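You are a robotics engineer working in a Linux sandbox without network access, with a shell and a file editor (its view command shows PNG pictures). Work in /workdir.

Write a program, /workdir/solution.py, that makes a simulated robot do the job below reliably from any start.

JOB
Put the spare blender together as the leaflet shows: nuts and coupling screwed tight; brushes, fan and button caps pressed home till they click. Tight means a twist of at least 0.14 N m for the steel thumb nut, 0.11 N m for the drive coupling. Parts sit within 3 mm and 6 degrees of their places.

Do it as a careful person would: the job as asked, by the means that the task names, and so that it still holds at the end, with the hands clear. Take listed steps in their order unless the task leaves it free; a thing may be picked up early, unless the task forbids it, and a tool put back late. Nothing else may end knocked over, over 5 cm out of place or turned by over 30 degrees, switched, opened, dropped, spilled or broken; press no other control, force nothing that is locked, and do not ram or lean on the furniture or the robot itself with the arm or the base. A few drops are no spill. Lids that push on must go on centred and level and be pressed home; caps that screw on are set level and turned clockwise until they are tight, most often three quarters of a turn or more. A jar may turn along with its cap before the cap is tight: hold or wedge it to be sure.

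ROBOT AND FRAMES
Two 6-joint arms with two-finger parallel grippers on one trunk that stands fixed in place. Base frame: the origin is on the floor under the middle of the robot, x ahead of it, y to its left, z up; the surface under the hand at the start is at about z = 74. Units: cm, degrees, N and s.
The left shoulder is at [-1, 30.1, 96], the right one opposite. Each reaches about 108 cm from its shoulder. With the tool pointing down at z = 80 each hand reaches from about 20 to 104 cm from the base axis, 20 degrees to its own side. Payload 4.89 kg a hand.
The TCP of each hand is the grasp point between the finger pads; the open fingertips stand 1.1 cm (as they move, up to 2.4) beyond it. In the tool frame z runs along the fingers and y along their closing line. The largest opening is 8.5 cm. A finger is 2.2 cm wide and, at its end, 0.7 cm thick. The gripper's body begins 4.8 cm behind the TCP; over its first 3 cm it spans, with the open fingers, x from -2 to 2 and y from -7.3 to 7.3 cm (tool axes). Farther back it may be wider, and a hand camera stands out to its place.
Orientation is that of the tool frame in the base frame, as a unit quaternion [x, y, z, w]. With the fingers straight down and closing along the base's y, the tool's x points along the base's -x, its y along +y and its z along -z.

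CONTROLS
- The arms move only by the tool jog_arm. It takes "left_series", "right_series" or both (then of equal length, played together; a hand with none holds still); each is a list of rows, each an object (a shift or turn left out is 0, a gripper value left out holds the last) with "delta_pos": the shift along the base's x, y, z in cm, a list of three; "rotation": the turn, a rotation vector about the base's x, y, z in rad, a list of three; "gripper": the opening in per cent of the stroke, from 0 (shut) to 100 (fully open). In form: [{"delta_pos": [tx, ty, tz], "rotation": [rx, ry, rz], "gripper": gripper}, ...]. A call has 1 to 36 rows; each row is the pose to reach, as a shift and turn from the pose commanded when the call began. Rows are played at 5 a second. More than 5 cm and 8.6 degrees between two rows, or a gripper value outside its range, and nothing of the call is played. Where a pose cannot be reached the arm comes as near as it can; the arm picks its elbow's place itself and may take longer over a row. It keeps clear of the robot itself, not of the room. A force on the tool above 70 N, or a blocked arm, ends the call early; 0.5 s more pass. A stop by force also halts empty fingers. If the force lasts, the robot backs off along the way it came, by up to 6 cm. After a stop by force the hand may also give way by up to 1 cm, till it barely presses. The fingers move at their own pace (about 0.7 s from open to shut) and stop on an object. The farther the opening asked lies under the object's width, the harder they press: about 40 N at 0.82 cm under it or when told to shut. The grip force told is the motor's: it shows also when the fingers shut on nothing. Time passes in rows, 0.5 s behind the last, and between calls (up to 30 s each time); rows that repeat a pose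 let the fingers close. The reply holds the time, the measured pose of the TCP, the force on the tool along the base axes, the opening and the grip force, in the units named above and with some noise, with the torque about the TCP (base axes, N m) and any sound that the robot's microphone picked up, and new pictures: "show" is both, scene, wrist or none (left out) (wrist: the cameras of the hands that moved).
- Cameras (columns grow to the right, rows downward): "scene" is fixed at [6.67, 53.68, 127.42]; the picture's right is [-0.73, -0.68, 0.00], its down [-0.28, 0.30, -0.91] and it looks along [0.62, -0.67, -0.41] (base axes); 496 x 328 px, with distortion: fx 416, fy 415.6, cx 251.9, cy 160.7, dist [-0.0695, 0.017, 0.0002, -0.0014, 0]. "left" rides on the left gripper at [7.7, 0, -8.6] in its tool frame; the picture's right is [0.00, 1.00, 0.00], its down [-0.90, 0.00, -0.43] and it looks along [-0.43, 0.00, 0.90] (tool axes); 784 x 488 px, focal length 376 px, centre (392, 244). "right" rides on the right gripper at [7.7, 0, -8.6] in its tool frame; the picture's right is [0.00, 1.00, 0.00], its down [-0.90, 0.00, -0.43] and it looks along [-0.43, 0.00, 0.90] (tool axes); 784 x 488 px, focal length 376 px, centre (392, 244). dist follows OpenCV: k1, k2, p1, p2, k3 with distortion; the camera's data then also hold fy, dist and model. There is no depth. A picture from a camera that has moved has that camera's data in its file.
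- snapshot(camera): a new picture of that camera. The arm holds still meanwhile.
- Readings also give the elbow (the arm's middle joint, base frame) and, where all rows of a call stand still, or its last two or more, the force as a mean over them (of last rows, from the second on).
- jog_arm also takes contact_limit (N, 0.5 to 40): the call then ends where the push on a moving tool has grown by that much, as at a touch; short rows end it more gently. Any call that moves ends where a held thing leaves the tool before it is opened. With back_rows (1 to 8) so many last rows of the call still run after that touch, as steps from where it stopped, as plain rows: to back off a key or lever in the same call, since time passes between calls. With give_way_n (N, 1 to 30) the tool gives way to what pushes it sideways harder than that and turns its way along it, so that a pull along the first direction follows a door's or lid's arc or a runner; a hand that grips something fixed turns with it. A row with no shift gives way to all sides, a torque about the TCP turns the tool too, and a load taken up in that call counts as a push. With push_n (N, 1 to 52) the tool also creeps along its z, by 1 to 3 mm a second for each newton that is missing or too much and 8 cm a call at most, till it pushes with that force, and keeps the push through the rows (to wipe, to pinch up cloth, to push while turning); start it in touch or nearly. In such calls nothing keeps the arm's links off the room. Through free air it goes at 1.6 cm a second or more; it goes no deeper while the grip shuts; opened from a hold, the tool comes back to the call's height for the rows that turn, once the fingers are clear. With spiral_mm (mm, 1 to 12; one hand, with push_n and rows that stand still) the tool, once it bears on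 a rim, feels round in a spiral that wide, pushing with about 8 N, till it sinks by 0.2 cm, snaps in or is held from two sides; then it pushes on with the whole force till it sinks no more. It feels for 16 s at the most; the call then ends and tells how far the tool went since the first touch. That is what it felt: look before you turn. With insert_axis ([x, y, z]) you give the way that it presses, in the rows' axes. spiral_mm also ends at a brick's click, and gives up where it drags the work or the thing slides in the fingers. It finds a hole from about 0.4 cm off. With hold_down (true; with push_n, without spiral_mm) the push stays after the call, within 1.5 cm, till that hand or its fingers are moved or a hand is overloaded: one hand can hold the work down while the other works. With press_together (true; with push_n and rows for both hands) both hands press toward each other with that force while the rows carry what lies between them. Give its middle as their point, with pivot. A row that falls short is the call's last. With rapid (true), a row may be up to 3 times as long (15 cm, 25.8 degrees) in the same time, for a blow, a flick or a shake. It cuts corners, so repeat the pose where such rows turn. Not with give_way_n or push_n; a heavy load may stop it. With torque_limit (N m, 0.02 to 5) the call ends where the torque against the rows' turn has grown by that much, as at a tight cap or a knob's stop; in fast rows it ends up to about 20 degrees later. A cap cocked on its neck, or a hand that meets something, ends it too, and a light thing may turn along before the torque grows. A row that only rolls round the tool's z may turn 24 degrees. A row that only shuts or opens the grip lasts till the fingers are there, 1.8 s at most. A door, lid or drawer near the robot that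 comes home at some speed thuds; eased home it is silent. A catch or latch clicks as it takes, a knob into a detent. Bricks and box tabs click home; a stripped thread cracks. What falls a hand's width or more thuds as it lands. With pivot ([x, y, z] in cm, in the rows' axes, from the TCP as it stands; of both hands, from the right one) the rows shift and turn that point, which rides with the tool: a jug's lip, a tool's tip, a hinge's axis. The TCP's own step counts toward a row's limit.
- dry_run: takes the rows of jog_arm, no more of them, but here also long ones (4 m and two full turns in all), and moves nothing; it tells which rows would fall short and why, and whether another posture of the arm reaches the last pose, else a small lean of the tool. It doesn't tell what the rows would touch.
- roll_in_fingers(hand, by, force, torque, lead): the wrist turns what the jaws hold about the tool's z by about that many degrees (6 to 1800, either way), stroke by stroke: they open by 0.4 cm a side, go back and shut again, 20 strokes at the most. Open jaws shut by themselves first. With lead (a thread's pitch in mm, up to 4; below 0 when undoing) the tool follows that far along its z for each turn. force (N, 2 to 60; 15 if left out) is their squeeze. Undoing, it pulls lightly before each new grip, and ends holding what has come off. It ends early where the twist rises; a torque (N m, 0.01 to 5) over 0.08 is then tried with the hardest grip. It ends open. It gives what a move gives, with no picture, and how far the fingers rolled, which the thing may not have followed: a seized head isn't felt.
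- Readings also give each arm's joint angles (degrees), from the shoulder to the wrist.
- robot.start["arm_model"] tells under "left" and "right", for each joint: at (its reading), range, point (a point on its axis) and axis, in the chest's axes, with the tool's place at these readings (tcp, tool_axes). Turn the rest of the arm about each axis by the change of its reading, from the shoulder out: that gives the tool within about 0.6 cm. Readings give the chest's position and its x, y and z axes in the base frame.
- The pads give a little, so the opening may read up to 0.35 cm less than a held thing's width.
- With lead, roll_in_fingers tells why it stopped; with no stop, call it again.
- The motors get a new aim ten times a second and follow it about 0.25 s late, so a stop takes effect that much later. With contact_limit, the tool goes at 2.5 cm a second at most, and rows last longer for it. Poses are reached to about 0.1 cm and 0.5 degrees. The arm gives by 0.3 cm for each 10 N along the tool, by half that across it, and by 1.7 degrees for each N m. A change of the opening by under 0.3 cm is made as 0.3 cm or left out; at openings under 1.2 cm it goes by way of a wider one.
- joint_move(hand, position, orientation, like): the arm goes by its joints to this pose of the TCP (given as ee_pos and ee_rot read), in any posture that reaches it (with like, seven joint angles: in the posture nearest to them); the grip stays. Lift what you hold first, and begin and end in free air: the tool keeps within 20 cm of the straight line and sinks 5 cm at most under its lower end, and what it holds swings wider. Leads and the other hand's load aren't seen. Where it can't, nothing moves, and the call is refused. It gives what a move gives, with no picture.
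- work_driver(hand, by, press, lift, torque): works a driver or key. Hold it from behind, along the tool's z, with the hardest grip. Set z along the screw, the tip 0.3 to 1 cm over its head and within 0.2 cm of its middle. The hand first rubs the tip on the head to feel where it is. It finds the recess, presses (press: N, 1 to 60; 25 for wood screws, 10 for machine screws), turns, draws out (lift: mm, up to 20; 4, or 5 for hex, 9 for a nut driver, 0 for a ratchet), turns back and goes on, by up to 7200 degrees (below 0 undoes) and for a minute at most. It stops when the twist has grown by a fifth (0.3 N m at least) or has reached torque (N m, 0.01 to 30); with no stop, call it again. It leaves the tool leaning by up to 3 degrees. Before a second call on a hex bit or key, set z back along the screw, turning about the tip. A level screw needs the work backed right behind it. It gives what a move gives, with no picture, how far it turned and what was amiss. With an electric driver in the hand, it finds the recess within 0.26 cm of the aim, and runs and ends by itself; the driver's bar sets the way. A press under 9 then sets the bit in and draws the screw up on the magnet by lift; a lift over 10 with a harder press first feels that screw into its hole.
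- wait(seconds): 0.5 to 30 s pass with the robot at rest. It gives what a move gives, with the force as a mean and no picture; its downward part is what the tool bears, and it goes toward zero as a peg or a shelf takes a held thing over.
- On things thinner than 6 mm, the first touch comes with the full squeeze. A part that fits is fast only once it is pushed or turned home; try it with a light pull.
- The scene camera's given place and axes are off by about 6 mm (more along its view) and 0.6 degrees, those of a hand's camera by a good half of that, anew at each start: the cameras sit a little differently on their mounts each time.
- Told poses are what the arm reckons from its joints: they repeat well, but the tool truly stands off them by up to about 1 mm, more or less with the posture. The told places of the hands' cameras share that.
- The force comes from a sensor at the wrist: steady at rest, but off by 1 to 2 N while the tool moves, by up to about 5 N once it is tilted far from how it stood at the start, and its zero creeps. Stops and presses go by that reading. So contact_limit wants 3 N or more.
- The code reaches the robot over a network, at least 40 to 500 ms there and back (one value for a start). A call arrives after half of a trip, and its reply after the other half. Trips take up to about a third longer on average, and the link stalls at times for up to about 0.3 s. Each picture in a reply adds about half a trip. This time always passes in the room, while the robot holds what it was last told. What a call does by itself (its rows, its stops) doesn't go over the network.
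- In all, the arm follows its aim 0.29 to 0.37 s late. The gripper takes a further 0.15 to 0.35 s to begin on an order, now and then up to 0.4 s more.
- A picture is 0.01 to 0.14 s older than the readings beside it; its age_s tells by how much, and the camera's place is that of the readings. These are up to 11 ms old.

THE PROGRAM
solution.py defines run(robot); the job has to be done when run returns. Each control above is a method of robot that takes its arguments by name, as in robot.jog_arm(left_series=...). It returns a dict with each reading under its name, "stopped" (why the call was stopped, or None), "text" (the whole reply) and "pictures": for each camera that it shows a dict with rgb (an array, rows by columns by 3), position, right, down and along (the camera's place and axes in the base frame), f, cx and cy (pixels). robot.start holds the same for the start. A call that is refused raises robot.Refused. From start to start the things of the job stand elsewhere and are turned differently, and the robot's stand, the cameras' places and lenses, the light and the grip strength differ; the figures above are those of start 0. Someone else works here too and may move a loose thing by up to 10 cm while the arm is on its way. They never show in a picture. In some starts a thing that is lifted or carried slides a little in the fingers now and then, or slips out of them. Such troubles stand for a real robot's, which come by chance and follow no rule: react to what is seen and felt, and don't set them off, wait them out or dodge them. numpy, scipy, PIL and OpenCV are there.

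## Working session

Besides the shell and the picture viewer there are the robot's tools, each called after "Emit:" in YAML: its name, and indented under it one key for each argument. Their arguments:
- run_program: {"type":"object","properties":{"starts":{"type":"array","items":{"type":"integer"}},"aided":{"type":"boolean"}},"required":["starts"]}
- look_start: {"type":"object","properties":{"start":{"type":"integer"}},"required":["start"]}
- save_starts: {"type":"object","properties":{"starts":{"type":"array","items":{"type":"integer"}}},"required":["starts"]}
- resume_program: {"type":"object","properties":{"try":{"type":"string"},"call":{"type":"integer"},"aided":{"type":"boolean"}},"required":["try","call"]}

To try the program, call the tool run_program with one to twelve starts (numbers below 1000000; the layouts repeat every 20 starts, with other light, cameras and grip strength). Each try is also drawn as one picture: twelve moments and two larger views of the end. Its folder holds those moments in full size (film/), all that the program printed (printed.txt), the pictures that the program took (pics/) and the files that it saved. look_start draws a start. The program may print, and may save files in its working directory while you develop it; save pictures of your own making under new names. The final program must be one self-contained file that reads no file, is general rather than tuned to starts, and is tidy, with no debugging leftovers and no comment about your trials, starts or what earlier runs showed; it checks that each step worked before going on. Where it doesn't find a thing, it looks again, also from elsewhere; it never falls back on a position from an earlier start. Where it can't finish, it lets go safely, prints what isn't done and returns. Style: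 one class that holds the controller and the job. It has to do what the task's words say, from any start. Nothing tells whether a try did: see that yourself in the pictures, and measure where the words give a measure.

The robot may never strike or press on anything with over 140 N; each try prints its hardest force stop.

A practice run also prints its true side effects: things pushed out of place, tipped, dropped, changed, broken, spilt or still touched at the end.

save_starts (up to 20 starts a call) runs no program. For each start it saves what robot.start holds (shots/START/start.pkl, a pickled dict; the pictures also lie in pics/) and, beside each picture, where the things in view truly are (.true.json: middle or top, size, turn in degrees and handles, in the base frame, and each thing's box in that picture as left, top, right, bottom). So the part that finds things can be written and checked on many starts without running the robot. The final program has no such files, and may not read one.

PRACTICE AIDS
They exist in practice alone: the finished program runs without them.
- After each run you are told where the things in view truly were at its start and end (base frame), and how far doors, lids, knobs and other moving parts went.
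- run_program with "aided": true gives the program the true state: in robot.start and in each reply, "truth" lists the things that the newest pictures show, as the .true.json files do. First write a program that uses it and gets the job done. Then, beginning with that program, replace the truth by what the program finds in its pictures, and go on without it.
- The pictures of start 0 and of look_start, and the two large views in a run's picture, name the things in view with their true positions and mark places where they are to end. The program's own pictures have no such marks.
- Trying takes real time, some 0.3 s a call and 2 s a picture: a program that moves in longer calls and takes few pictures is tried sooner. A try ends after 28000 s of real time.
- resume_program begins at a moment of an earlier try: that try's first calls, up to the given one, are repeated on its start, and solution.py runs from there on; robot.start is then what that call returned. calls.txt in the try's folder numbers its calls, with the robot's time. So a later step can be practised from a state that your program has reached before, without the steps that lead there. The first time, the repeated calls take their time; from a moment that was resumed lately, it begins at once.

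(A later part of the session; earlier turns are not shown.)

```bash
cd /workdir && dev/mk.sh x1.py && wc solution.py && sed -n 296,347p dev/geo.py && sed -n 1,52p dev/see.py && cat dev/find.py
```

```text
 1740 11709 97916 solution.py
    """Per pixel the doubled angle of the gradient, as a vector that nears length 1 on a clear edge."""
    dx, dy = (cv2.Sobel(mixed, cv2.CV_32F, *order) / 8 for order in ((1, 0), (0, 1)))
    xx, xy, yy = (cv2.transform(a * b, np.ones((1, 3), np.float32)) for a, b in ((dx, dx), (dx, dy), (dy, dy)))
    return np.dstack([xx - yy, 2 * xy]) / (xx + yy + (0.03 * (mixed[..., 0] + 25)) ** 2)[..., None]


def shade_of(mixed):
    """Log brightness, red over green and green over blue."""
    return np.log((mixed @ UNMIX).clip(0) + 8) @ np.array([[1 / 3, 1, 0], [1 / 3, -1, 1], [1 / 3, 0, -1]], np.float32)


def likeness(shades, paints):
    table = np.array(list(PAINTS.values()), np.float32)[paints]
    return np.exp(-0.5 * (((shades - table[..., :3]) / table[..., 3:]) ** 2).sum(-1))


def stance(kind, tilt):
    """The pose of a thing that rests at the origin, tipped over by a multiple of 90 degrees."""
    if kind == 'board' and not tilt:
        return frame((0, 0, 0.2), (0, -3.5, 0))
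    pose = frame(turn=(0, tilt, 0)) @ frame(-bounds(SHAPES[kind])[0])
    return raised(pose, -carry(pose, corners(SHAPES[kind]))[..., 2].min())


def pinch(point, yaw, lean, width):
    """The tool pose that brings the lowest corners of pads, this far apart, down to the point."""
    aside = np.clip(lean / 45, -1, 1) * 1.1
    pose = pointing(point, yaw, lean) @ frame((aside, 0, -reach_of_tips(width)))
    return raised(pose, (1.1 - abs(aside)) * np.sin(np.radians(abs(lean))))


def between(start, goal, step, detour=0):
    """Tool poses on the way from one to the other, with lean and yaw changing evenly."""
    def split(pose):
        axis = np.cross((0, 0, -1), pose[:3, 2])
        lean = axis / (norm(axis) + 1e-9) * np.degrees(np.arctan2(norm(axis), -pose[2, 2]))
        level = frame(turn=-lean) @ pose
        return np.r_[pose[:3, 3], lean, np.degrees(np.arctan2(-level[1, 0], -level[0, 0]))]
    a, b = split(start), split(goal)
    b[6] = a[6] + (b[6] - a[6] + 180) % 360 - 180 + 360 * detour
    count = int(max(norm(b[:3] - a[:3]) / step, (norm(b[3:6] - a[3:6]) + abs(b[6] - a[6])) / 8)) + 1
    return [frame(c[:3], c[3:6]) @ pointing((0, 0, 0), c[6]) for c in np.linspace(a, b, count + 1)[1:]]


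def route(hand, start, goal, step=4.0):
    """The way between two tool poses on which the wrist stays within half a turn of its middle."""
    for detour in (0, 1, -1):
        path = between(start, goal, step, detour)
        rolls = [arm.roll for arm in (posture(hand, pose) for pose in [start] + path) if arm]
        if np.abs(np.diff(rolls)).max(initial=0) < 90:
            return path
    return between(start, goal, step)


def part(count=1, period=0, width=0.0, low=0.0, holds=((0, 0, None),), squeeze=1.0, tilts=(0,), offsets=(0,)):
    """Number, the turn after which it looks the same (0: any), and where and how hard the fingers take it."""
    return Record(count=count, period=period, width=width, low=low, holds=holds, squeeze=squeeze, tilts=tilts, offsets=offsets)


KINDS = {
    'deck': part(1, 360, 0.55, 0.8, [(2.2 + 4.15 * np.cos(np.radians(a)), 4.15 * np.sin(np.radians(a)), a + 90)
                                     for a in range(105, 256, 15)]),
    'plate': part(1, 360),
    'housing': part(1, 180, 0.38, 6.7, [(8.11 * j, y, 90) for j in PAIR for y in (-3, 0, 3)]
                    + [(x, 6.81 * j, 0) for j in PAIR for x in (-4, -2, 0, 2, 4)]),
    'motor': part(1, 180, 5.1, 3.9, [(0, 0, yaw) for yaw in range(30, 151, 15)]),
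    'block': part(1, 180),
    'board': part(1, 360, 0.2, 3.6, [(0, 0, 90)], tilts=(0, 90, 270)),
    'holder': part(1, 180),
    'fan': part(width=5.4, low=0.15),
    'coupling': part(width=2.98, low=0.25, tilts=(0, 90, 180)),
    'seal': part(width=2.6, low=0.15, squeeze=0.8),
    **{colour: part(width=2.04, low=0.25, tilts=(0, 90, 180)) for colour in BUTTONS},
    'mount': part(4, width=1.58, low=0.4, squeeze=0.5, tilts=(0, 90)),
    'nut': part(2, width=2.08, low=0.6, tilts=(0, 90, 180)),
    'capacitor': part(width=1.58, low=1.7, squeeze=0.6, tilts=(0, 90, 180)),
    'brush': part(2, width=1.36, low=2.0, tilts=(90, 180), offsets=(0, -0.45, 0.45)),
}


def step(kind, host, at, entry, caught, short=0.0, tight=False, click=False, twist=0.0, guide=None):
    """A part's seat on its host; how far above that it first touches, how far above it its guide has surely caught it,
    and how far above it the fingers let go; how it is made fast, and what it goes onto."""
    return Record(kind=kind, host=host, seat=frame(at), entry=entry - short, caught=caught - short, short=short,
                  tight=tight or click, click=click, twist=twist, guide=guide)


STEPS = [
    *(step('mount', 'plate', (x, y, 1.53), 2.62, 2.0, short=0.8) for x, y in STUDS),
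    step('motor', 'plate', (2.2, 0, 2.98), 1.2, 0.5),
    *(step('brush', 'motor', (0, 3.35 * j, 2.26), 1.4, 0.95, click=True) for j in PAIR),
    step('fan', 'motor', (0, 0, 5.5), 4.85, 1.0, click=True, guide='shaft'),
    step('capacitor', 'plate', (-5.7, -4.5, 1.6), 1.15, 0.45),
    step('board', 'plate', (-5.5, 1.6, 1.7), 1.25, 0.6),
    step('housing', 'plate', (0, 0, 1.6), 11.6, 0.45),
    step('deck', 'plate', (0, 0, 10.78), 2.6, 0.45),
    *(step('nut', 'deck', (x, y, 0.65), 1.42, 1.05, twist=0.14, guide='rod') for x, y in RODS),
    step('seal', 'deck', (2.2, 0, 0.54), 2.04, 1.76, tight=True, guide='shaft'),
    step('coupling', 'seal', (0, 0, 0.9), 1.14, 0.85, twist=0.11),
    *(step(colour, 'deck', (x, y, 0.73), 0.7, 0.32, click=True) for colour, (x, y) in BUTTONS.items()),
]
BULKY = ('motor', 'housing', 'deck')
STANDS = {'brush': 'block', 'board': 'holder'}
HANDOVER = frame((62, 0, 101), (0, 0, -45)) @ frame(turn=(12, 0, 0))

    # ---- finding things ----

    def bodies(self, without=None):
        return [(SHAPES[thing.kind], thing.pose) for thing in self.things if thing is not without and not thing.lost]

    def add(self, kind, pose):
        self.things.append(Record(kind=kind, pose=pose, lost=False, sure=False, fallen=False, seat=False, barred=[]))
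        return self.things[-1]

    def examine(self, views, kind, pose, radius, screens=(), depth=0.03):
        """Fits a thing that rests near the pose to the views, of which the first counts most."""
        solids = SHAPES[kind]
        lying = abs(pose[2, 2]) < 0.9
        turn = min(8, 40 / bounds(solids)[1]) if lying or KINDS[kind].period else 0.01
        tilt = 3 if kind == 'board' else 0.1
        middle = frame(carry(pose, bounds(solids)[0]))
        body = [(solids, inverse(middle) @ pose)]
        if radius:
            middle = self.sweep(views[0], body, middle, radius, (0, -turn / 2, turn / 2) if turn > 1 else (0,), screens)
        if lying and kind == 'board':
            middle, depth = self.fit(views, body, middle, (1, 1, 1, 15, 15, 10), screens, (14, 12, 10, 8, 6)).pose, 0.3
        found = self.fit(views, body, middle, (0.5, 0.5, depth, tilt, tilt, turn), screens)
        found.pose = found.pose @ body[0][1]
        found.paint = self.paint_match(views, solids, found.pose, screens)
        return found

    def best_views(self, views, kind, pose, screens, count=2):
        shown = [len(self.contour(view, [(SHAPES[kind], pose)], screens)[0]) * (1.0 if view.hand == 'right' else 0.7)
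                 for view in views]
        order = np.argsort(shown)[::-1]
        return [views[i] for i in order if views[i].hand == views[order[0]].hand][:count]

    @staticmethod
    def other_stances(kind, pose):
        """The other ways in which a thing may stand or lie at the same place."""
        middle, tilts = bounds(SHAPES[kind])[0], KINDS[kind].tilts
        if kind == 'board':
            stride = 90 if abs(pose[2, 2]) < 0.9 else 180 if pose[2, 3] > TABLE + 10 else 360
            turns = list(product((0, 180), range(0, 360, stride)))[1:]
            return [pose @ frame(middle, (0, 0, face)) @ frame(turn=(turn, 0, 0)) @ frame(-middle) for face, turn in turns]
        foot = (*carry(pose, middle)[:2], carry(pose, skin(kind))[:, 2].min())
        return [frame(foot, (0, 0, yaw)) @ stance(kind, tilt)
                for tilt in tilts if len(tilts) > 1 for yaw in range(0, 360, 20 if tilt == 90 else 360)]

    def recognise(self, views, kind, seen, screens, bias=1.0):
        """The likeliest of a fit and those in which the thing stands or lies otherwise at the same place."""
        options = [seen] + [self.examine(views, kind, pose, 1.2, screens, 0.1) for pose in self.other_stances(kind, seen.pose)]
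        for option in options:
            sunk = max(0, TABLE - 0.25 - carry(option.pose, skin(kind))[:, 2].min())
            option.score = (np.cbrt(option.match * option.paint * self.overlap(views, kind, option.pose, screens))
                            * (0.8 + 0.6 * self.mark_match(views, kind, option.pose, screens)) / (1 + sunk))
        self.log('stances', kind, [(round(float(o.score), 2), round(float(o.match), 2), round(float(o.paint), 2), int(round(o.pose[2, 2])), int(np.degrees(np.arctan2(o.pose[1, 2], o.pose[0, 2])))) for o in [seen] + sorted(options[1:], key=lambda o: -o.score)[:5]])
        return max(options, key=lambda option: option.score * (bias if option.pose[:3, 2] @ seen.pose[:3, 2] > 0.9 else 1))

    def room_on(self, chart, without=None):
        """How far each cell of the chart lies from the known things that stand on its floor."""
        free, cells = np.ones(chart.shape, np.uint8), np.dstack([chart.x, chart.y, np.full(chart.shape, chart.floor + 0.3)])
        for solids, pose in self.bodies(without):
            near = norm(cells[..., :2] - pose[:2, 3], axis=2) < 2 * bounds(solids)[2]
            free[near] &= distance(solids[solids[:, 8] == 0], carry(inverse(pose), cells[near])) > 0.1
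        return cv2.distanceTransform(free, cv2.DIST_L2, 3) * CELL

    def seek(self, views, chart, kind, tilts, count, allowed, host=None):
        """Things of a kind that the views show at allowed cells of the chart beside known things, the surest first."""
        if kind != 'board':
            allowed = allowed & (self.room_on(chart, host) > 0.6 * SHAPES[kind][:, 2:4].max(0).min())
        found, screens = [], self.bodies()
        for tilt in tilts:
            for score, pose in self.spot(chart, kind, tilt, count + 2, allowed):
                if score > 0.12:
                    seen = self.examine(self.best_views(views, kind, pose, screens), kind, pose, 0.7, screens)
                    seen.score = np.sqrt(score * np.sqrt(max(seen.match, 0) * seen.paint))
                    found.append(seen)
        return sorted(found, key=lambda seen: -seen.score)

    def apart(self, kind, pose):
        """Tells whether a thing in this pose would be another one than those that are known."""
        middle = carry(pose, bounds(SHAPES[kind])[0])
        return all(distance(solids, carry(inverse(place), middle)) > -0.1 and norm(carry(place, bounds(solids)[0]) - middle) > 0.8
                   for solids, place in self.bodies())

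    def gauge_wood(self, views):
        for hand in {view.hand for view in views}:
            shades = shade_of(np.vstack([view.mixed[::4, ::4][view.clear[::4, ::4] > 0] for view in views if view.hand == hand]))
            self.wood[hand] = np.median(shades[(shades[:, 1] > 0.08) & (shades[:, 2] > 0.2)], axis=0)

    @staticmethod
    def table_on(chart):
        """The chart's bare wood, and the table that it outlines."""
        bare = cv2.morphologyEx((chart.bare > 0.3).astype(np.uint8), cv2.MORPH_OPEN, np.ones((5, 5), np.uint8))
        largest = max(cv2.findContours(bare, cv2.RETR_EXTERNAL, cv2.CHAIN_APPROX_SIMPLE)[0], key=cv2.contourArea)
        table = cv2.fillConvexPoly(np.zeros_like(bare), cv2.convexHull(largest), 1) > 0
        return (bare > 0) & table, table

    def find_bounds(self, chart, bare):
        """Where the table ends in front, at the wall on the right, and at the foot of the leaflet behind the plate."""
        row, column = np.round((self.plate.pose[:2, 3] - chart.low) / CELL).astype(int)
        reach = int(14 / CELL)
        across = bare[row - reach:row + reach].mean(0) > 0.15
        along = bare[:, column - reach:column + reach].mean(1) > 0.15
        self.wall = chart.low[1] + CELL * across.argmax() - 0.5
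        self.front = chart.low[0] + CELL * along.argmax()
        self.leaflet = chart.low[0] + CELL * (row + reach + np.r_[along[row + reach:], False].argmin())
        self.middle = self.plate.pose[1, 3]
        self.border = 2 * self.middle - self.wall + 1.5
        self.parked = {hand: hull(posture(hand, self.berth(hand)), self.berth(hand)) for hand in HANDS}

    def on_table(self, chart):
        """The cells of a chart that belong to this job's part of the table."""
        x, y = chart.x, chart.y
        return ((x < self.leaflet) | (np.abs(y - self.middle) > 22)) & (x > self.front) & (y > self.wall) & (y < self.border)

    def may_lie(self, chart, host):
        """The cells of a chart where a thing can have come to rest: on the host, or on table that was bare."""
        if host:
            cells = np.dstack([chart.x, chart.y, np.full(chart.shape, chart.floor - 0.2)])
            return distance(SHAPES[host.kind][:1], carry(inverse(host.pose), cells)) < 0
        return self.on_table(chart) & (sample(self.vacant, np.dstack([chart.y - AREA[0][1], chart.x - AREA[0][0]]) / CELL) > 0)

    def find_plate(self, views, chart):
        """Finds the plate, after the deck that looks much like it; tells whether both are there."""
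        bare, table = self.table_on(chart)
        self.things = []
        for kind in ('deck', 'plate'):
            found = self.seek(views, chart, kind, [0], 1, table)
            if not found or found[0].score < 0.38:
                return False
            self.plate = self.add(kind, found[0].pose)
        self.find_bounds(chart, bare)
        return True

    def find_holder(self, views, board):
        """Finds the holder: under the board if that stands, else near its last place."""
        known = [thing for thing in self.things if thing.kind == 'holder']
        standing = board.pose[2, 2] > 0.9
        guess = frame((*board.pose[:2, 3], TABLE), (0, 0, turn_of(board.pose)[2])) if standing or not known else known[0].pose
        screens = [] if standing else [(SHAPES['board'], board.pose)]
        seen = self.examine(self.best_views(views, 'holder', guess, screens), 'holder', guess, 0.7 if standing else 2, screens)
        if standing or not known or seen.match > 0.45:
            self.things = [thing for thing in self.things if thing.kind != 'holder']
            self.add('holder', seen.pose)

    def find_parts(self, views, chart):
        allowed = self.table_on(chart)[1] & self.on_table(chart)
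        for kind in (kind for kind in KINDS if kind not in ('deck', 'plate', 'holder')):
            found = self.seek(views, chart, kind, [90 if kind == 'brush' else 0], KINDS[kind].count, allowed)
            self.note(kind, found)
            for number in range(KINDS[kind].count):
                if number >= len(found) or found[number].score < 0.2:
                    self.add(kind, self.plate.pose).lost = True
                elif self.add(kind, found[number].pose).kind == 'board':
                    self.find_holder(views, self.things[-1])
        self.vacant = cv2.dilate(((chart.bare > 0.2) | (self.room_on(chart) < 2)).astype(np.uint8), np.ones((3, 3), np.uint8))
        self.vacant = cv2.morphologyEx(self.vacant, cv2.MORPH_OPEN, np.ones((11, 11), np.uint8))

    def note(self, kind, found):
        pass
```

```bash
cd /workdir && cat dev/move.py
```

```text
    # ---- moving ----

    def call(self, name, **arguments):
        try:
            reply = getattr(self.robot, name)(**arguments)
        except self.robot.Refused as refusal:
            raise RuntimeError(f'a move was refused: {refusal}')
        self.state.update(reply)
        heard = ' '.join(line for line in reply['text'].splitlines() if line.startswith('heard'))
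        self.clicked |= 'snap' in heard or 'click' in heard
        return reply

    def tool(self, hand):
        pose = frame(self.state[hand + '_ee_pos'])
        pose[:3, :3] = Rotation.from_quat(self.state[hand + '_ee_rot']).as_matrix()
        return pose

    def width(self, hand):
        return self.state[hand + '_width']

    def load_of(self, hand):
        return self.load if self.load and self.load.hand == hand else None

    def look(self, hand):
        picture = self.call('snapshot', camera=hand)['pictures'][hand]
        view = self.view_of(picture, hand, self.tool(hand), self.width(hand))
        if self.load_of(hand):
            view.held = [(SHAPES[self.load.thing.kind], self.tool(hand) @ self.load.hold)]
        return view

    def jog(self, hand, shifts, turns=None, opening=None, **options):
        rows = [{'delta_pos': [float(value) for value in shift]} for shift in shifts]
        for row, turn in zip(rows, turns or ()):
            row['rotation'] = np.radians(turn).tolist()
        if opening is not None:
            rows[0]['gripper'] = float(np.clip(opening / 0.085, 0, 100))
        return self.call('jog_arm', **{hand + '_series': rows}, **options)

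    def follow(self, hand, path, opening=None, **options):
        for first in range(0, len(path), 36):
            start, poses = self.tool(hand), path[first:first + 36]
            reply = self.jog(hand, [pose[:3, 3] - start[:3, 3] for pose in poses],
                             [turn_of(pose[:3, :3] @ start[:3, :3].T) for pose in poses], opening, **options)
            if reply['stopped']:
                raise RuntimeError(f'the {hand} hand was stopped on its way')
        if norm(self.tool(hand)[:3, 3] - path[-1][:3, 3]) > 1:
            raise RuntimeError(f'the {hand} hand fell short')

    def glide(self, hand, goal, opening=None, step=4.0, **options):
        self.follow(hand, route(hand, self.tool(hand), goal, step) + [goal], opening, **options)

    def nudge(self, hand, shift, step=1.0, **options):
        """A straight move from the commanded pose; tells why it was stopped, if it was."""
        count = int(np.clip(np.ceil(norm(shift) / step), 1, 36))
        return self.jog(hand, np.outer(np.arange(1, count + 1) / count, shift), **options)['stopped']

    def settle(self, hand, goal):
        for gain in (0.7, 0.5, 0.5, 0.5, 0.5, 0.5):
            tool = self.tool(hand)
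            shift, turn = goal[:3, 3] - tool[:3, 3], turn_of(goal[:3, :3] @ tool[:3, :3].T)
            if norm(shift[:2]) < 0.035 and abs(shift[2]) < 0.07 and norm(turn) < 0.4:
                break
            self.jog(hand, [gain * shift] * 2, [gain * turn] * 2)

    def grip(self, hand, opening):
        self.jog(hand, np.zeros((3, 3)), opening=opening)

    def gaps(self, hand, tool, width, skip=None, load=None):
        """The arm's posture and its room: to the wall or the parked arm, to the leaflet, then to the table and all else."""
        arm = posture(hand, tool)
        if not arm:
            return None, np.zeros(4)
        solids = hand_solids(width)
        outer = carry(tool, corners(solids).reshape(-1, 3))
        if load:
            outer = np.vstack([outer, carry(tool @ load.hold, skin(load.thing.kind))])
        x, y, z, radius = np.vstack([np.c_[outer, np.zeros(len(outer))], arm.balls + (0, 0, 0, 1)]).T
        beside = np.abs(y - self.middle) - 22
        mine, other = hull(arm, tool)[:, None], self.parked[OTHER[hand]]
        gaps = [min((y - radius - self.wall).min(), (norm(mine[..., :3] - other[:, :3], axis=2) - mine[..., 3] - other[:, 3]).min() - 6),
                (np.max([0.88 * (self.leaflet - x) + 0.47 * (z - TABLE), beside, z - TABLE - 27], axis=0) - radius).min(),
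                (z - radius).min() - TABLE, max((np.maximum(self.border + 1 - y, z - TABLE - 8) - radius).min(), 0.3)]
        for thing in self.things:
            if thing is skip or thing.lost or norm(thing.pose[:2, 3] - tool[:2, 3]) > 36:
                continue
            points = carry(thing.pose, skin(thing.kind))
            local = carry(inverse(tool), points)
            near = (np.abs(local - (2.2, 0, -8)) < (10, 10, 13)).all(1)
            gaps.append(distance(solids, local[near]).min(initial=9))
            if tool[2, 2] > -0.97:
                gaps.append((norm(points[::3, None] - arm.balls[:, :3], axis=2) - arm.balls[:, 3]).min() - 1)
            if load:
                local, shape = carry(inverse(load.hold), local), SHAPES[load.thing.kind]
                middle, _, size = bounds(shape)
                gaps.append(distance(shape[shape[:, 8] == 0], local[norm(local - middle, axis=1) < size + 2]).min(initial=9))
        return arm, np.array(gaps)

    def strain(self, hand, tool, width, skip=None):
        """How awkward a pose of the hand is; infinite where it is out of reach or touches anything."""
        if tool[2, 2] > -0.45 or not posture(hand, raised(tool, 9)):
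            return np.inf
        arm, gaps = self.gaps(hand, tool, width, skip)
        if not arm or not 14 < arm.bend < 150 or abs(arm.skew) > 60 or abs(arm.roll) > 168 or gaps[0] < 0.5 or gaps.min() < 0.08:
            return np.inf
        return (10 * np.exp(-np.r_[gaps[1], gaps[3:]] / 0.4).sum() + 3 * np.exp(-gaps[0] / 3) + 2 * np.exp(-arm.bend / 25)
                + 0.4 * (arm.roll / 180) ** 4 + 4 * (1 + tool[2, 2]) + 3 * (hand == 'left'))

    def overpass(self, hand, stops, width):
        """A way over the stops that clears all below, with a load kept low; and how many of its poses can't be taken."""
        load = self.load_of(hand)

        def room(pose):
            return self.gaps(hand, pose, width, load and load.thing, load)

        path, heights = stops[:1] + [pose for pair in zip(stops, stops[1:]) for pose in route(hand, *pair, 3.2)], []
        beside = min(1.3, *(room(pose)[1][1] - 0.1 for pose in (path[0], path[-1])))
        for pose in path:
            least = max(0, TABLE + 14 - pose[2, 3]) if not load and posture(hand, raised(pose, TABLE + 17 - pose[2, 3])) else 0
            for lift in np.arange(least, least + 25):
                gaps = room(raised(pose, lift))[1]
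                if gaps[1] >= beside and gaps[2:].min() >= 1.3:
                    break
            heights.append(pose[2, 3] + lift)
        apart = np.abs(np.subtract.outer(np.arange(len(path)), np.arange(len(path))))
        heights = (np.array(heights) - 2.5 * (apart - 1).clip(0)).max(1)
        over = [raised(pose, height - pose[2, 3]) for pose, height in zip(path, heights)]
        return over, sum(not arm or arm.bend < 5 or gaps[0] < 0.3 for arm, gaps in map(room, over))

    def travel(self, hand, goal, opening=None):
        """Takes the hand to the goal; nearer to the robot and farther from the wall where the straight way won't do."""
        start, width = self.tool(hand), max(self.width(hand), opening or 0)
        way, faults = self.overpass(hand, [start, goal], width)
        for limit in (80, 72, 64, 56):
            if faults:
                stops = [shifted(pose, (min(0, limit - pose[0, 3]), max(0, self.wall + 22 - pose[1, 3]), 0)) for pose in (start, goal)]
                way, faults = min((way, faults), self.overpass(hand, [start, *stops, goal], width), key=lambda pair: pair[1])
                self.log('NOTE via', limit, faults)
        self.follow(hand, between(start, way[0], 3.0) + way + between(way[-1], goal, 2.5) + [goal], opening)

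    def berth(self, hand):
        return pointing((42, 45 if hand == 'left' else self.wall + 25, 108))

    def park(self, hand):
        if norm(self.tool(hand)[:3, 3] - self.berth(hand)[:3, 3]) > 2:
            self.travel(hand, self.berth(hand))

    # ---- planning ----

    @staticmethod
    def edge_grasps(pose, leans):
        """Ways to take the board by its side edges when it lies back up: the pads level and no lower than the table."""
        face = pose @ frame(bounds(SHAPES['board'])[0], (0, 90, 0))
        slant = np.clip(np.arctan2(face[2, 1], face[2, 2]), -0.28, 0.28)
        face, width, found = face @ frame(turn=(-np.degrees(slant), 0, 0)), 6 * np.cos(slant) + 0.2 * np.sin(abs(slant)), []
        for lean, half, along in product(leans, (0, 180), (1.0, 1.8)):
            tool = face @ spin(half) @ pinch((np.sign(lean) * along, 0, -0.6 - 3 * np.sin(abs(slant))), 0, lean, width)
            pads = carry(tool, [(1.1 * i, (width / 2 + 0.7) * j, reach_of_tips(width)) for i in PAIR for j in PAIR])
            back = max(0, TABLE - 0.03 - pads[:, 2].min()) / max(face[2, 2], 0.1)
            if back < 0.65:
                found.append((shifted(tool, back * face[:3, 2]), width))
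        return found

    def grasps(self, kind, pose, leans):
        """Ways to take a resting thing: the tool's pose and the width between the pads."""
        spec, (middle, across, _) = KINDS[kind], bounds(SHAPES[kind])
        height, found = 2 * middle[2], []
        if abs(pose[2, 2]) > 0.9:
            standing = pose if pose[2, 2] > 0 else pose @ frame((0, 0, height), (180, 0, 0))
            for (x, y, way), lean, offset in product(spec.holds, leans, spec.offsets):
                for yaw in range(0, 360, 12) if way is None else (way, way + 180):
                    aside = frame((np.sign(lean) * (1.7 - across) if pose[2, 2] < 0 else offset, 0, 0))
                    found.append((standing @ frame((x, y, spec.low), (0, 0, yaw)) @ aside
                                  @ pinch((0, 0, 0), 0, lean, spec.width), spec.width))
        elif kind == 'board' and pose[2, 0] > 0:
            found = self.edge_grasps(pose, leans)
        elif kind == 'board':
            for lean, half in product(leans, (0, 180)):
                block = pose @ frame((-0.35, 1.58, 2.6 if lean else 2.15), (0, -90, 0))
                found.append((block @ spin(half) @ pinch((0, 0, 0), 0, lean, 1.6), 1.6))
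        else:
            heading = np.degrees(np.arctan2(pose[1, 2], pose[0, 2]))
            for lean, half in product(leans, (0, 180)):
                neck = max(1.7, height - 0.43) if abs(lean) > 40 else max(height - 0.7, height / 2)
                found.append((pinch(carry(pose, (0, 0, neck)) - (0, 0, across - 0.13), heading + half, lean, spec.width), spec.width))
                if abs(lean) < 40:
                    found.append((pinch(carry(pose, middle) - (0, 0, across - 0.15), heading + half + 90, lean, height), height))
        return found

    @staticmethod
    def makeshift_grasps(kind, pose):
        """Ways to get some hold of a thing that is hemmed in: aslant, off its middle or by its upper part."""
        points, size = carry(pose, skin(kind)), bounds(SHAPES[kind])[1]
        middle, low = carry(pose, bounds(SHAPES[kind])[0]), points[:, 2].min()
        yaws = np.degrees(np.arctan2(pose[1, 2], pose[0, 2])) + np.arange(0, 360, 90 if kind == 'board' else 15)
        found = []
        for yaw, aside, height in product(yaws, (0, -0.65, 0.65), (low + 0.15, middle[2] - 0.25)):
            spot = pointing((*middle[:2], height), yaw)
            across = carry(inverse(spot), points)[:, 1]
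            width, centre = np.ptp(across), (across.min() + across.max()) / 2
            for lean in LEANS if width < 7.5 else ():
                tool = pinch(carry(spot, (aside * size, centre, 0)), yaw, lean, width)
                x, y, z = carry(inverse(tool), points).T
                if all(((np.abs(x) < 0.95) & (z < reach_of_tips(width) - 0.15) & (j * y > width / 2 - 0.08)).any() for j in PAIR):
                    found.append((tool, width))
        return found

    def best_goal(self, hand, thing, hold, width, goals, cache=None):
        """Among poses for a held thing the one that suits the hand best, with its strain."""
        cache, best = {} if cache is None else cache, (np.inf, None)
        for goal in goals:
            tool = goal @ inverse(hold)
            key = hand, (np.round(tool, 1) + 0.0).tobytes()
            if key not in cache:
                cache[key] = self.strain(hand, tool, max(width + 0.7, 1.4), thing)
            if cache[key] < best[0]:
                best = cache[key], goal
        return best

    def plan(self, thing, pose, goals, leans, hands):
        """The best way to take a thing from a pose to one of the goals, if any; without leans, by a makeshift grasp."""
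        grasps, slack = (self.grasps(thing.kind, pose, leans), 1.4) if leans else (self.makeshift_grasps(thing.kind, pose), 0.6)
        picks = []
        for hand, (tool, width) in product(hands, grasps):
            hold = inverse(tool) @ pose
            if (goals[0] @ inverse(hold))[2, 2] < -0.45:
                lever = norm(carry(hold, bounds(SHAPES[thing.kind])[0])[:2])
                barred = sum(3 * (tool[:3, 1] @ old[:3, 1]) ** 4 + 8 * np.exp(-norm(turn_of(inverse(old) @ tool)) / 25) for old in thing.barred)
                picks.append((self.strain(hand, tool, width + slack, thing) + 0.3 * lever + barred, hand, hold, width))
        best, cache = None, {}
        for strain, hand, hold, width in sorted(picks, key=lambda pick: pick[0]):
            if strain >= (best.strain if best else np.inf):
                break
            more, goal = self.best_goal(hand, thing, hold, width, goals, cache)
            if strain + more < (best.strain if best else np.inf):
                best = Record(strain=strain + more, hand=hand, thing=thing, hold=hold, width=width, opening=width + slack,
                              makeshift=not leans, goals=goals, goal=goal)
        return best

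    def open_spots(self, thing):
        """Places on the table within easy reach that have room for a thing, the best first."""
        across = bounds(SHAPES[thing.kind])[1]
        spots = np.array(list(product(np.arange(max(self.front + across + 8, 38), self.leaflet - across - 3),
                                      np.arange(self.wall + 20, self.border - across - 3))))
        room = self.room_at(spots, thing) - across
        remote = (3 * norm(spots - HANDOVER[:2, 3], axis=1) if thing.kind == 'board'
                  else norm(spots - thing.pose[:2, 3], axis=1) + np.abs(spots[:, 1] - self.middle))
        merit = np.minimum(room, 6) - 0.05 * remote
        for _ in range(5):
            best = merit.argmax()
            if room[best] > 1.5:
                yield spots[best]
            merit[norm(spots - spots[best], axis=1) < 8] = -np.inf

    def resting_places(self, thing, tilt):
        """Sets of poses in which a thing can be set down with this tilt, the best first."""
        yaws = [spin(yaw) for yaw in range(0, 360, 360 if thing.kind == 'board' else 12)]
        if thing.kind in STANDS and not tilt:
            stand = self.find(STANDS[thing.kind])
            for y in (-2.4, 2.4) if thing.kind == 'brush' else (0,):
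                hole = stand.pose @ frame((0, y, SHAPES[stand.kind][0, 6] - 0.7))
                if self.room_at(hole[None, :2, 3], thing, stand) > 1:
                    yield [hole @ yaw for yaw in yaws]
        elif tilt in KINDS[thing.kind].tilts:
            for spot, heading in product(self.open_spots(thing), range(0, 360, 45 if tilt % 180 else 360)):
                yield [frame((*spot, TABLE + 1.4 * (tilt == 270)), (0, 0, heading)) @ stance(thing.kind, tilt) @ yaw for yaw in yaws]

    def room_at(self, spots, *without):
        points = np.vstack([carry(thing.pose, skin(thing.kind))[:, :2] for thing in self.things
                            if not thing.lost and not any(thing is other for other in without)])
        return cKDTree(points).query(spots)[0]

    def rescue(self, thing):
        """A move that takes a hemmed-in thing out into the open, just as it lies."""
        foot = (*carry(thing.pose, bounds(SHAPES[thing.kind])[0])[:2], carry(thing.pose, skin(thing.kind))[:, 2].min())
        places = [frame((*spot, TABLE + 0.2), (0, 0, heading)) @ shifted(thing.pose, -np.array(foot))
                  for spot, heading in product(list(self.open_spots(thing))[:2], range(0, 360, 45))]
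        return self.plan(thing, thing.pose, places, None, HANDS) if places and thing.kind not in BULKY else None

    def board_move(self, board, goals):
        """The next move of the board. Where it lies flat, the left hand is to hand it over: that move has no goals."""
        if abs(board.pose[2, 2]) > 0.9:
            return self.plan(board, board.pose, goals, (0,), ['right']) or self.plan(board, board.pose, goals, LEANS, ['right'])
        plan = self.plan(board, board.pose, [board.pose], (0,), ['left'])
        if plan:
            plan.goals = None
        for places in () if plan else self.resting_places(board, 270 if board.pose[2, 0] > 0 else 90):
            if not plan and self.plan(board, places[0], places, (0,), ['left']):
                plan = self.plan(board, board.pose, places, LEANS, HANDS)
        return plan

    def next_move(self, thing, goals):
        """The move that takes a thing to one of the goals, or else to a place from which it can go on."""
        if thing.kind == 'board':
            return self.board_move(thing, goals)
        best = self.plan(thing, thing.pose, goals, (0,), ['right'])
        if best and best.strain < 6:
            return best
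        stands = list(self.resting_places(thing, 0))
        for places in stands:
            for hand in HANDS:
                first = self.plan(thing, thing.pose, places, LEANS, [hand])
                then = first and self.plan(thing, first.goal, goals, (0,), ['right'])
                if then:
                    first.strain += then.strain + 4
                    if not best or first.strain < best.strain:
                        best = first
                    break
            if best and best.strain < 14:
                break
        if best:
            return best
        useful = stands[:2]
        for tilt in (90, 180):
            onward = useful[:8]
            for places in self.resting_places(thing, tilt):
                if any(self.plan(thing, places[0], target, LEANS, ['right']) for target in onward):
                    useful.append(places)
                    first = self.plan(thing, thing.pose, places, LEANS, HANDS)
                    if first:
                        first.strain += tilt / 2
                        return first
        return None
```

```bash
cd /workdir && sed -n 1,290p dev/job.py
```

```text
    # ---- the survey ----

    def scan(self, hand, stops):
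        views = []
        for x, y, lean in stops:
            pose = pointing((x, y, 101), 0, lean)
            arm = posture(hand, pose)
            if arm and 12 < arm.bend < 145:
                self.glide(hand, pose, 8.5)
                views.append(self.look(hand))
        return views

    def scan_table(self):
        """Views of the whole table by the left hand, then by the right one; each time from other places."""
        shift = (0, -6, 4)[self.scans % 3]
        self.scans += 1
        rows, (left, centre, right) = np.array([33, 44, 57, 71, 82]) + shift, np.array([12, -12, -35]) + abs(shift)
        self.glide('right', pointing((50, -35, 104)))
        views = self.scan('left', [(x, left, 0) for x in rows] + [(80 + shift, left, -20)])
        self.glide('left', self.berth('left'))
        return views + self.scan('right', [(x, right, 0) for x in rows] + [(80 + shift, y, -20) for y in (right, centre)]
                                 + [(x, centre, 0) for x in rows[::-1]])

    def calibrate(self):
        """Measures on the plate how the right hand's camera sits on its mount."""
        body, views = [(SHAPES['plate'], np.eye(4))], []
        for yaw, lean in ((-80, 0), (0, -20), (0, 15), (80, 0), (80, -20)):
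            pose = pointing(self.plate.pose[:3, 3] + (0, 0, 1.5), yaw, lean) @ frame((0, 0, -19))
            if np.isfinite(self.strain('right', pose, 8.5)):
                self.glide('right', pose)
                views.append(self.look('right'))
        pose = self.sweep(views[0], body, self.plate.pose, 1.5)
        found = self.fit(views, body, pose, (1, 1, 0.5, 0.05, 0.05, 5), spans=(12, 8, 6, 4, 3, 2, 1.5), calibrate=True)
        self.log('calib', found.pose[:3, 3], turn_of(found.pose), found.change, found.match, len(views))
        self.plate.pose = levelled(found.pose, TABLE)

    def survey(self):
        for _ in range(3):
            views = self.scan_table()
            self.gauge_wood(views)
            if self.find_plate(views, self.chart(views, *AREA)):
                break
        else:
            raise RuntimeError('the base plate and the deck are not to be seen')
        self.plate.seat = True
        self.calibrate()
        found = self.fit([view for view in views if view.hand == 'left'], [(SHAPES['plate'], np.eye(4))], self.plate.pose,
                         [0.01] * 6, spans=(12, 8, 6, 4, 3, 2, 1.5), calibrate=True)
        self.log('left', found.change, found.match)
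        self.find_parts(views, self.chart(views, *AREA))
        for thing in [thing for thing in self.things if thing.lost]:
            self.search(thing)

    def look_around(self, point):
        """Views from above of the table around a point."""
        hand = 'right' if posture('right', pointing((point[0] + 9, point[1] + 6, 100))) or point[1] < -5 else 'left'
        if hand == 'left':
            self.park('right')
        views = []
        for x, y in ((-4, -7), (-4, 7), (6, 7), (6, -7)):
            place = np.array([point[0] + x, max(point[1] + y, self.wall + 22), 97])
            poses = [pointing(place - (back, 0, 0), 0, -2 * back) for back in (0, 6, 12)]
            pose = next((pose for pose in poses if np.isfinite(self.strain(hand, pose, 8.5))), None)
            if pose is not None:
                self.travel(hand, pose, 8.5)
                views.append(self.look(hand))
        self.park('left')
        return views

    def search_on(self, views, thing, host, wide):
        """Likely poses of a lost thing on the host, or on the table if there is no host."""
        kind, screens = thing.kind, self.bodies()
        floor, middle = (host.pose[2, 3] + SHAPES[host.kind][0, 6], host.pose[:2, 3]) if host else (TABLE, thing.pose[:2, 3])
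        chart = self.chart(views, *(AREA if wide and not host else (middle - 17, middle + 17)), floor)
        anywhere = not host and (kind == 'board' or wide and not thing.sure)
        allowed = self.on_table(chart) if anywhere else self.may_lie(chart, host)
        for taken_for, place in self.decoys:
            allowed &= (np.hypot(chart.x - place[0], chart.y - place[1]) > 1.5) | (taken_for != kind)
        found = [self.recognise(self.best_views(views, kind, seen.pose, screens, 3), kind, seen, screens)
                 for seen in self.seek(views, chart, kind, KINDS[kind].tilts, 1, allowed, host)[:3]]
        self.log('search', kind, wide, host and host.kind, [(round(float(f.score), 2), carry(f.pose, bounds(SHAPES[kind])[0]), int(f.pose[2, 2].round())) for f in found])
        return [seen for seen in found if self.apart(kind, seen.pose)]

    def search(self, thing):
        """Finds a thing that was moved or has fallen: first near its last place, then on the whole table."""
        deck, small, found = self.find('deck'), bounds(SHAPES[thing.kind])[2] < 3, []
        hosts = [host for host in [deck, self.find('block')] + [self.plate] * (not deck.seat) if small and not host.lost]
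        for wide, enough in ((False, 0.58), (True, 0.45)):
            if wide:
                self.travel('right', pointing((50, -35, 104)))
            views = self.scan_table() if wide else self.look_around(thing.pose[:2, 3])
            for host in [None] + hosts if views else ():
                if wide or not host or norm(host.pose[:2, 3] - thing.pose[:2, 3]) < 18:
                    found += self.search_on(views, thing, host, wide)
            best = max(found, key=lambda seen: seen.score, default=None)
            if best and best.score > enough:
                thing.pose, thing.lost, thing.sure, thing.fallen = best.pose, False, False, True
                if thing.kind == 'board':
                    self.find_holder(views, thing)
                return

    def search_assembly(self):
        """Finds the plate with all that is on it after it was moved."""
        group = self.assembly()
        top = next(thing for kind in ('deck', 'housing', 'plate') for thing in group if thing.kind == kind)
        views, middle = self.look_around(top.pose[:2, 3]), top.pose[:2, 3]
        for thing in group:
            thing.lost = True
        found = self.seek(views, self.chart(views, middle - 22, middle + 22, top.pose[2, 3]), top.kind, [0], 1, True)
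        self.log('search assembly', [(f.score, f.pose[:3, 3]) for f in found])
        if not found or found[0].score < 0.3:
            raise RuntimeError('the plate is not to be seen')
        change = found[0].pose @ spin(180 * (found[0].pose[:3, 0] @ top.pose[:3, 0] < 0)) @ inverse(top.pose)
        for thing in group:
            thing.pose, thing.lost = levelled(change @ thing.pose, thing.pose[2, 3]), False

    # ---- handling ----

    def side_view(self, hand, tool, width, point):
        """A second, higher pose of the tool from which the hand's camera sees a point from another side."""
        roll, load = posture(hand, tool).roll if posture(hand, tool) else 0, self.load_of(hand)
        covered = load and load.thing.kind == 'deck'
        poses = [frame(point, (0, 0, yaw)) @ shifted(tool, -point) for yaw in (70, -70, 45, -45) if not covered]
        poses += [shifted(tool, spin(bearing)[:3, :3] @ np.cross(tool[:3, 1], (0, 0, -10 if covered else -6)))
                  for bearing in (135, 225, 90, 270)]
        for pose, lift in ((pose, lift) for lift in (3, 6) for pose in poses):
            arm, gaps = self.gaps(hand, raised(pose, lift), width, load and load.thing, load)
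            if arm and arm.bend > 12 and abs(arm.roll) < 168 and abs(arm.roll - roll) < 100 and gaps.min() > 1.3:
                return raised(pose, lift)
        return raised(tool, 5)

    def sight(self, plan):
        """Measures a thing from two places over it; tells whether the plan still holds."""
        hand, thing, opening = plan.hand, plan.thing, plan.opening
        above, views, guesses = raised(thing.pose @ inverse(plan.hold), 5), [], [(thing.pose, 1.0)]
        for pose in (self.side_view(hand, above, opening, thing.pose[:3, 3]), above):
            try:
                self.travel(hand, pose, opening)
            except RuntimeError:
                thing.barred.append(above)
                raise
            views.insert(0, self.look(hand))
            seen = max((self.examine(views, thing.kind, *guess, self.bodies(thing), 0.15) for guess in guesses),
                       key=lambda seen: seen.match)
            guesses.append((seen.pose, 0))
            if thing.fallen and len(views) > 1:
                seen = self.recognise(views, thing.kind, seen, self.bodies(thing), 1.1)
            self.log('seen', thing.kind, seen.pose[:3, 3], seen.pose[:3, 3] - thing.pose[:3, 3], seen.change[3:], 'match', seen.match, 'paint', seen.paint, 'spread', 10 * seen.spread[:3])
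            self.show('seen', views[0], [(SHAPES[thing.kind], seen.pose)])
            if (seen.match < 0.4 or seen.paint < 0.15) if len(views) > 1 else (seen.count > 20 and seen.match < 0.2):
                thing.lost = True
                if not thing.sure:
                    self.decoys.append((thing.kind, thing.pose[:2, 3]))
                raise RuntimeError(f'the {thing.kind} is not where it was')
        gap = carry(seen.pose, skin(thing.kind))[:, 2].min() - TABLE
        if gap < (0 if thing.kind in STANDS and seen.pose[2, 2] > 0.9 else 0.3):
            seen.pose[2, 3] -= gap
        shift, turn = seen.pose[:3, 3] - thing.pose[:3, 3], turn_of(inverse(thing.pose) @ seen.pose)
        if thing.kind == 'board' and abs(seen.pose[2, 2]) < 0.9:
            level = shifted(turned(thing.pose, (0, 0, thing.pose[2, :3] @ turn)), shift * (1, 1, 0))
            plan.hold = plan.hold @ inverse(level) @ seen.pose
        thing.pose, thing.sure, thing.fallen = seen.pose, True, thing.fallen and seen.pose[2, 2] < 0.9
        return norm(shift) < 0.6 and norm(turn) < 5

    def take(self, plan):
        hand, thing = plan.hand, plan.thing
        tool = thing.pose @ inverse(plan.hold)
        self.glide(hand, raised(tool, 3), step=2.5)
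        self.settle(hand, raised(tool, 3))
        if self.nudge(hand, (0, 0, -3), 0.5, contact_limit=8):
            self.nudge(hand, (0, 0, 4))
            thing.lost = True
            thing.barred.append(tool)
            raise RuntimeError(f'the fingers met something over the {thing.kind}')
        self.settle(hand, tool)
        spec, unloaded, width = KINDS[thing.kind], self.state[hand + '_wrist_force'][2], plan.width
        if plan.makeshift and thing.kind != 'board':
            width = min(width, spec.width, np.ptp(SHAPES[thing.kind][:, 5:7]))
        self.grip(hand, max(width - spec.squeeze, 0))
        self.rep(hand, 'grip', tool)
        hold = inverse(self.tool(hand)) @ thing.pose
        hold[1, 3] = plan.hold[1, 3]
        broad, giver, thing.barred = thing.kind in BULKY or thing.kind == 'board' and width > 1, self.load, []
        self.load = Record(hand=hand, thing=thing, hold=hold, width=np.clip(self.width(hand), width, plan.width),
                           source=giver.source if giver else thing.pose, unloaded=unloaded, broad=broad)
        if giver:
            self.relieve(giver)
        self.check_grip()
        view = self.look(hand)
        self.load.hold = self.measure_hold(view, (0.06, 0.1, 0.02, 1, 0.3, 2) if broad else (0.06, 0.05, 0.01, 0.1, 0.1, 0.1))[0]
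        self.load.looks = self.measure_slide(view)[0]
        self.lift(2.5)

    def relieve(self, giver):
        """Takes the giving hand away, if the other one has got the thing."""
        if not self.gripping():
            self.load = giver
            raise RuntimeError(f'the {giver.thing.kind} was not handed over')
        self.grip(giver.hand, giver.width + 1.4)
        self.nudge(giver.hand, -8 * self.tool(giver.hand)[:3, 2], 2)
        self.park(giver.hand)

    def hand_over(self, board, goals):
        """Holds the board upright with the left hand, from which the right one takes it by its faces."""
        for _ in range(4):
            hold = self.load.hold
            self.park('right')
            self.travel('left', HANDOVER @ spin(180 * (hold[2, 0] < 0)) @ inverse(hold))
            self.check_grip()
            board.pose, board.fallen = self.tool('left') @ hold, True
            plan = self.plan(board, board.pose, goals, (0,), ['right'])
            if plan and self.sight(plan):
                self.take(plan)
                return plan
            self.load.hold = inverse(self.tool('left')) @ board.pose
        raise RuntimeError('the board was not handed over')

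    def lift(self, height):
        """Draws the held thing up; lets it go where it was if more than its own weight comes along."""
        load, start = self.load, self.tool(self.load.hand)
        self.nudge(load.hand, (0, 0, height), 0.5)
        self.rep(load.hand, 'lifted', start)
        self.check_grip()
        weight = min(load.unloaded, 0) - self.state[load.hand + '_wrist_force'][2]
        if weight > (9 if load.thing.kind in BULKY else 3.8):
            self.sink(start @ load.hold, 0)
            self.release()
            raise RuntimeError(f'the {load.thing.kind} is stuck')

    def gripping(self):
        hand = self.load.hand
        return self.state[hand + '_grip_force'] > 4 and abs(self.width(hand) - self.load.width) < min(0.45, 0.6 * self.load.width)

    def check_grip(self):
        if not self.gripping():
            self.rep(self.load.hand, 'LOST')
            raise RuntimeError(f'the {self.load.thing.kind} is not in the fingers')

    def measure_hold(self, view, doubt, starts=((0, 0, 0),)):
        """How the thing sits in the fingers, by the best of fits that begin so far aside, down and turned; and its match."""
        tool, solids = self.tool(self.load.hand), SHAPES[self.load.thing.kind]
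        view, screens = Record(**{**vars(view), 'held': []}), self.bodies(self.load.thing)
        grip = tool @ frame((0, 0, 1.8))
        body = [(solids, inverse(grip) @ tool @ self.load.hold)]
        axes = np.c_[np.cross(tool[:3, 1], (0, 0, 1)), tool[:3, 1], (0, 0, 1)]
        guesses = [shifted(grip, axes @ (aside, 0, -down)) @ frame(turn=(0, turn, 0)) for aside, down, turn in starts]
        ranges = [(5, 4, 3, 2, 1.5)] + [(16, 12, 9, 6, 4, 3, 2, 1.5)] * (self.load.thing.kind in BULKY)
        found = max((self.fit([view], body, guess, doubt, screens, spans, axes) for guess, spans in product(guesses, ranges)),
                    key=lambda seen: seen.match + 0.2 * min(seen.pose[2, 3] - grip[2, 3], 0))
        change = inverse(grip) @ found.pose
        self.log('held', len(starts), self.load.thing.kind, change[:3, 3], turn_of(change), 'match', found.match, found.count)
        self.show('held%d' % len(starts), view, [(solids, found.pose @ body[0][1])])
        return inverse(tool) @ found.pose @ body[0][1], found.match

    def measure_slide(self, view):
        if self.load.broad:
            return self.measure_hold(view, (0.3, 0.1, 0.5, 1.5, 4, 3), list(product([0], (0, 0.4), (0, -6, 6))))
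        return self.measure_hold(view, (0.005, 0.01, 0.5, 0.1, 0.1, 0.1), [(0, down, 0) for down in (0, 0.25, 0.5, 0.75)])

    def check_hold(self, view):
        """Takes into account how the thing has slid in the fingers since it was gripped; tells whether it still sits well."""
        self.check_grip()
        load, (looks, match), astray = self.load, self.measure_slide(view), False
        if not load.broad:
            starts = list(product((-1, -0.5, 0.5, 1), (-0.4, 0.1, 0.7), [0]))
            aside, better = self.measure_hold(view, (0.3, 0.01, 0.3, 0.1, 0.1, 0.1), starts)
            if better > match + 0.24:
                looks, astray = aside, True
        slide = looks @ inverse(load.looks)
        if load.broad or astray or not -0.35 < slide[2, 3] < 0.2:
            self.log('SLID' if norm(carry(slide, (0, 0, 1.8)) - (0, 0, 1.8)) > 0.15 or norm(turn_of(slide)) > 0.7 else 'slid', carry(slide, (0, 0, 1.8)) - (0, 0, 1.8), turn_of(slide), astray)
            load.hold, load.looks = slide @ load.hold, looks
        return load.broad or not astray and norm(slide[:3, 3]) < 0.4

    def assembly(self):
        return [thing for thing in self.things if thing.seat]

    def locate(self, views, host):
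        """Finds the host in the views, with all that is put together on the plate if it belongs there."""
        group = self.assembly() if host.seat else [host]
        screens = [(SHAPES[thing.kind], thing.pose) for thing in self.things
                   if not thing.lost and not any(thing is other for other in group + [self.load and self.load.thing])]
        bodies = [(SHAPES[thing.kind], inverse(host.pose) @ thing.pose) for thing in group]
        fullest = max(views, key=lambda view: len(self.contour(view, [(solids, host.pose @ offset) for solids, offset in bodies], screens)[0]))
        found = self.fit(views, bodies, self.sweep(fullest, bodies, host.pose, 0.6, screens=screens), (0.5, 0.5, 0.15, 0.1, 0.1, 3), screens)
        if found.match < 0.35:
            host.lost = True
            raise RuntimeError(f'the {host.kind} is not where it was')
        self.log('group', found.pose[:3, 3] - host.pose[:3, 3], turn_of(found.pose), 'match', found.match, found.count)
```

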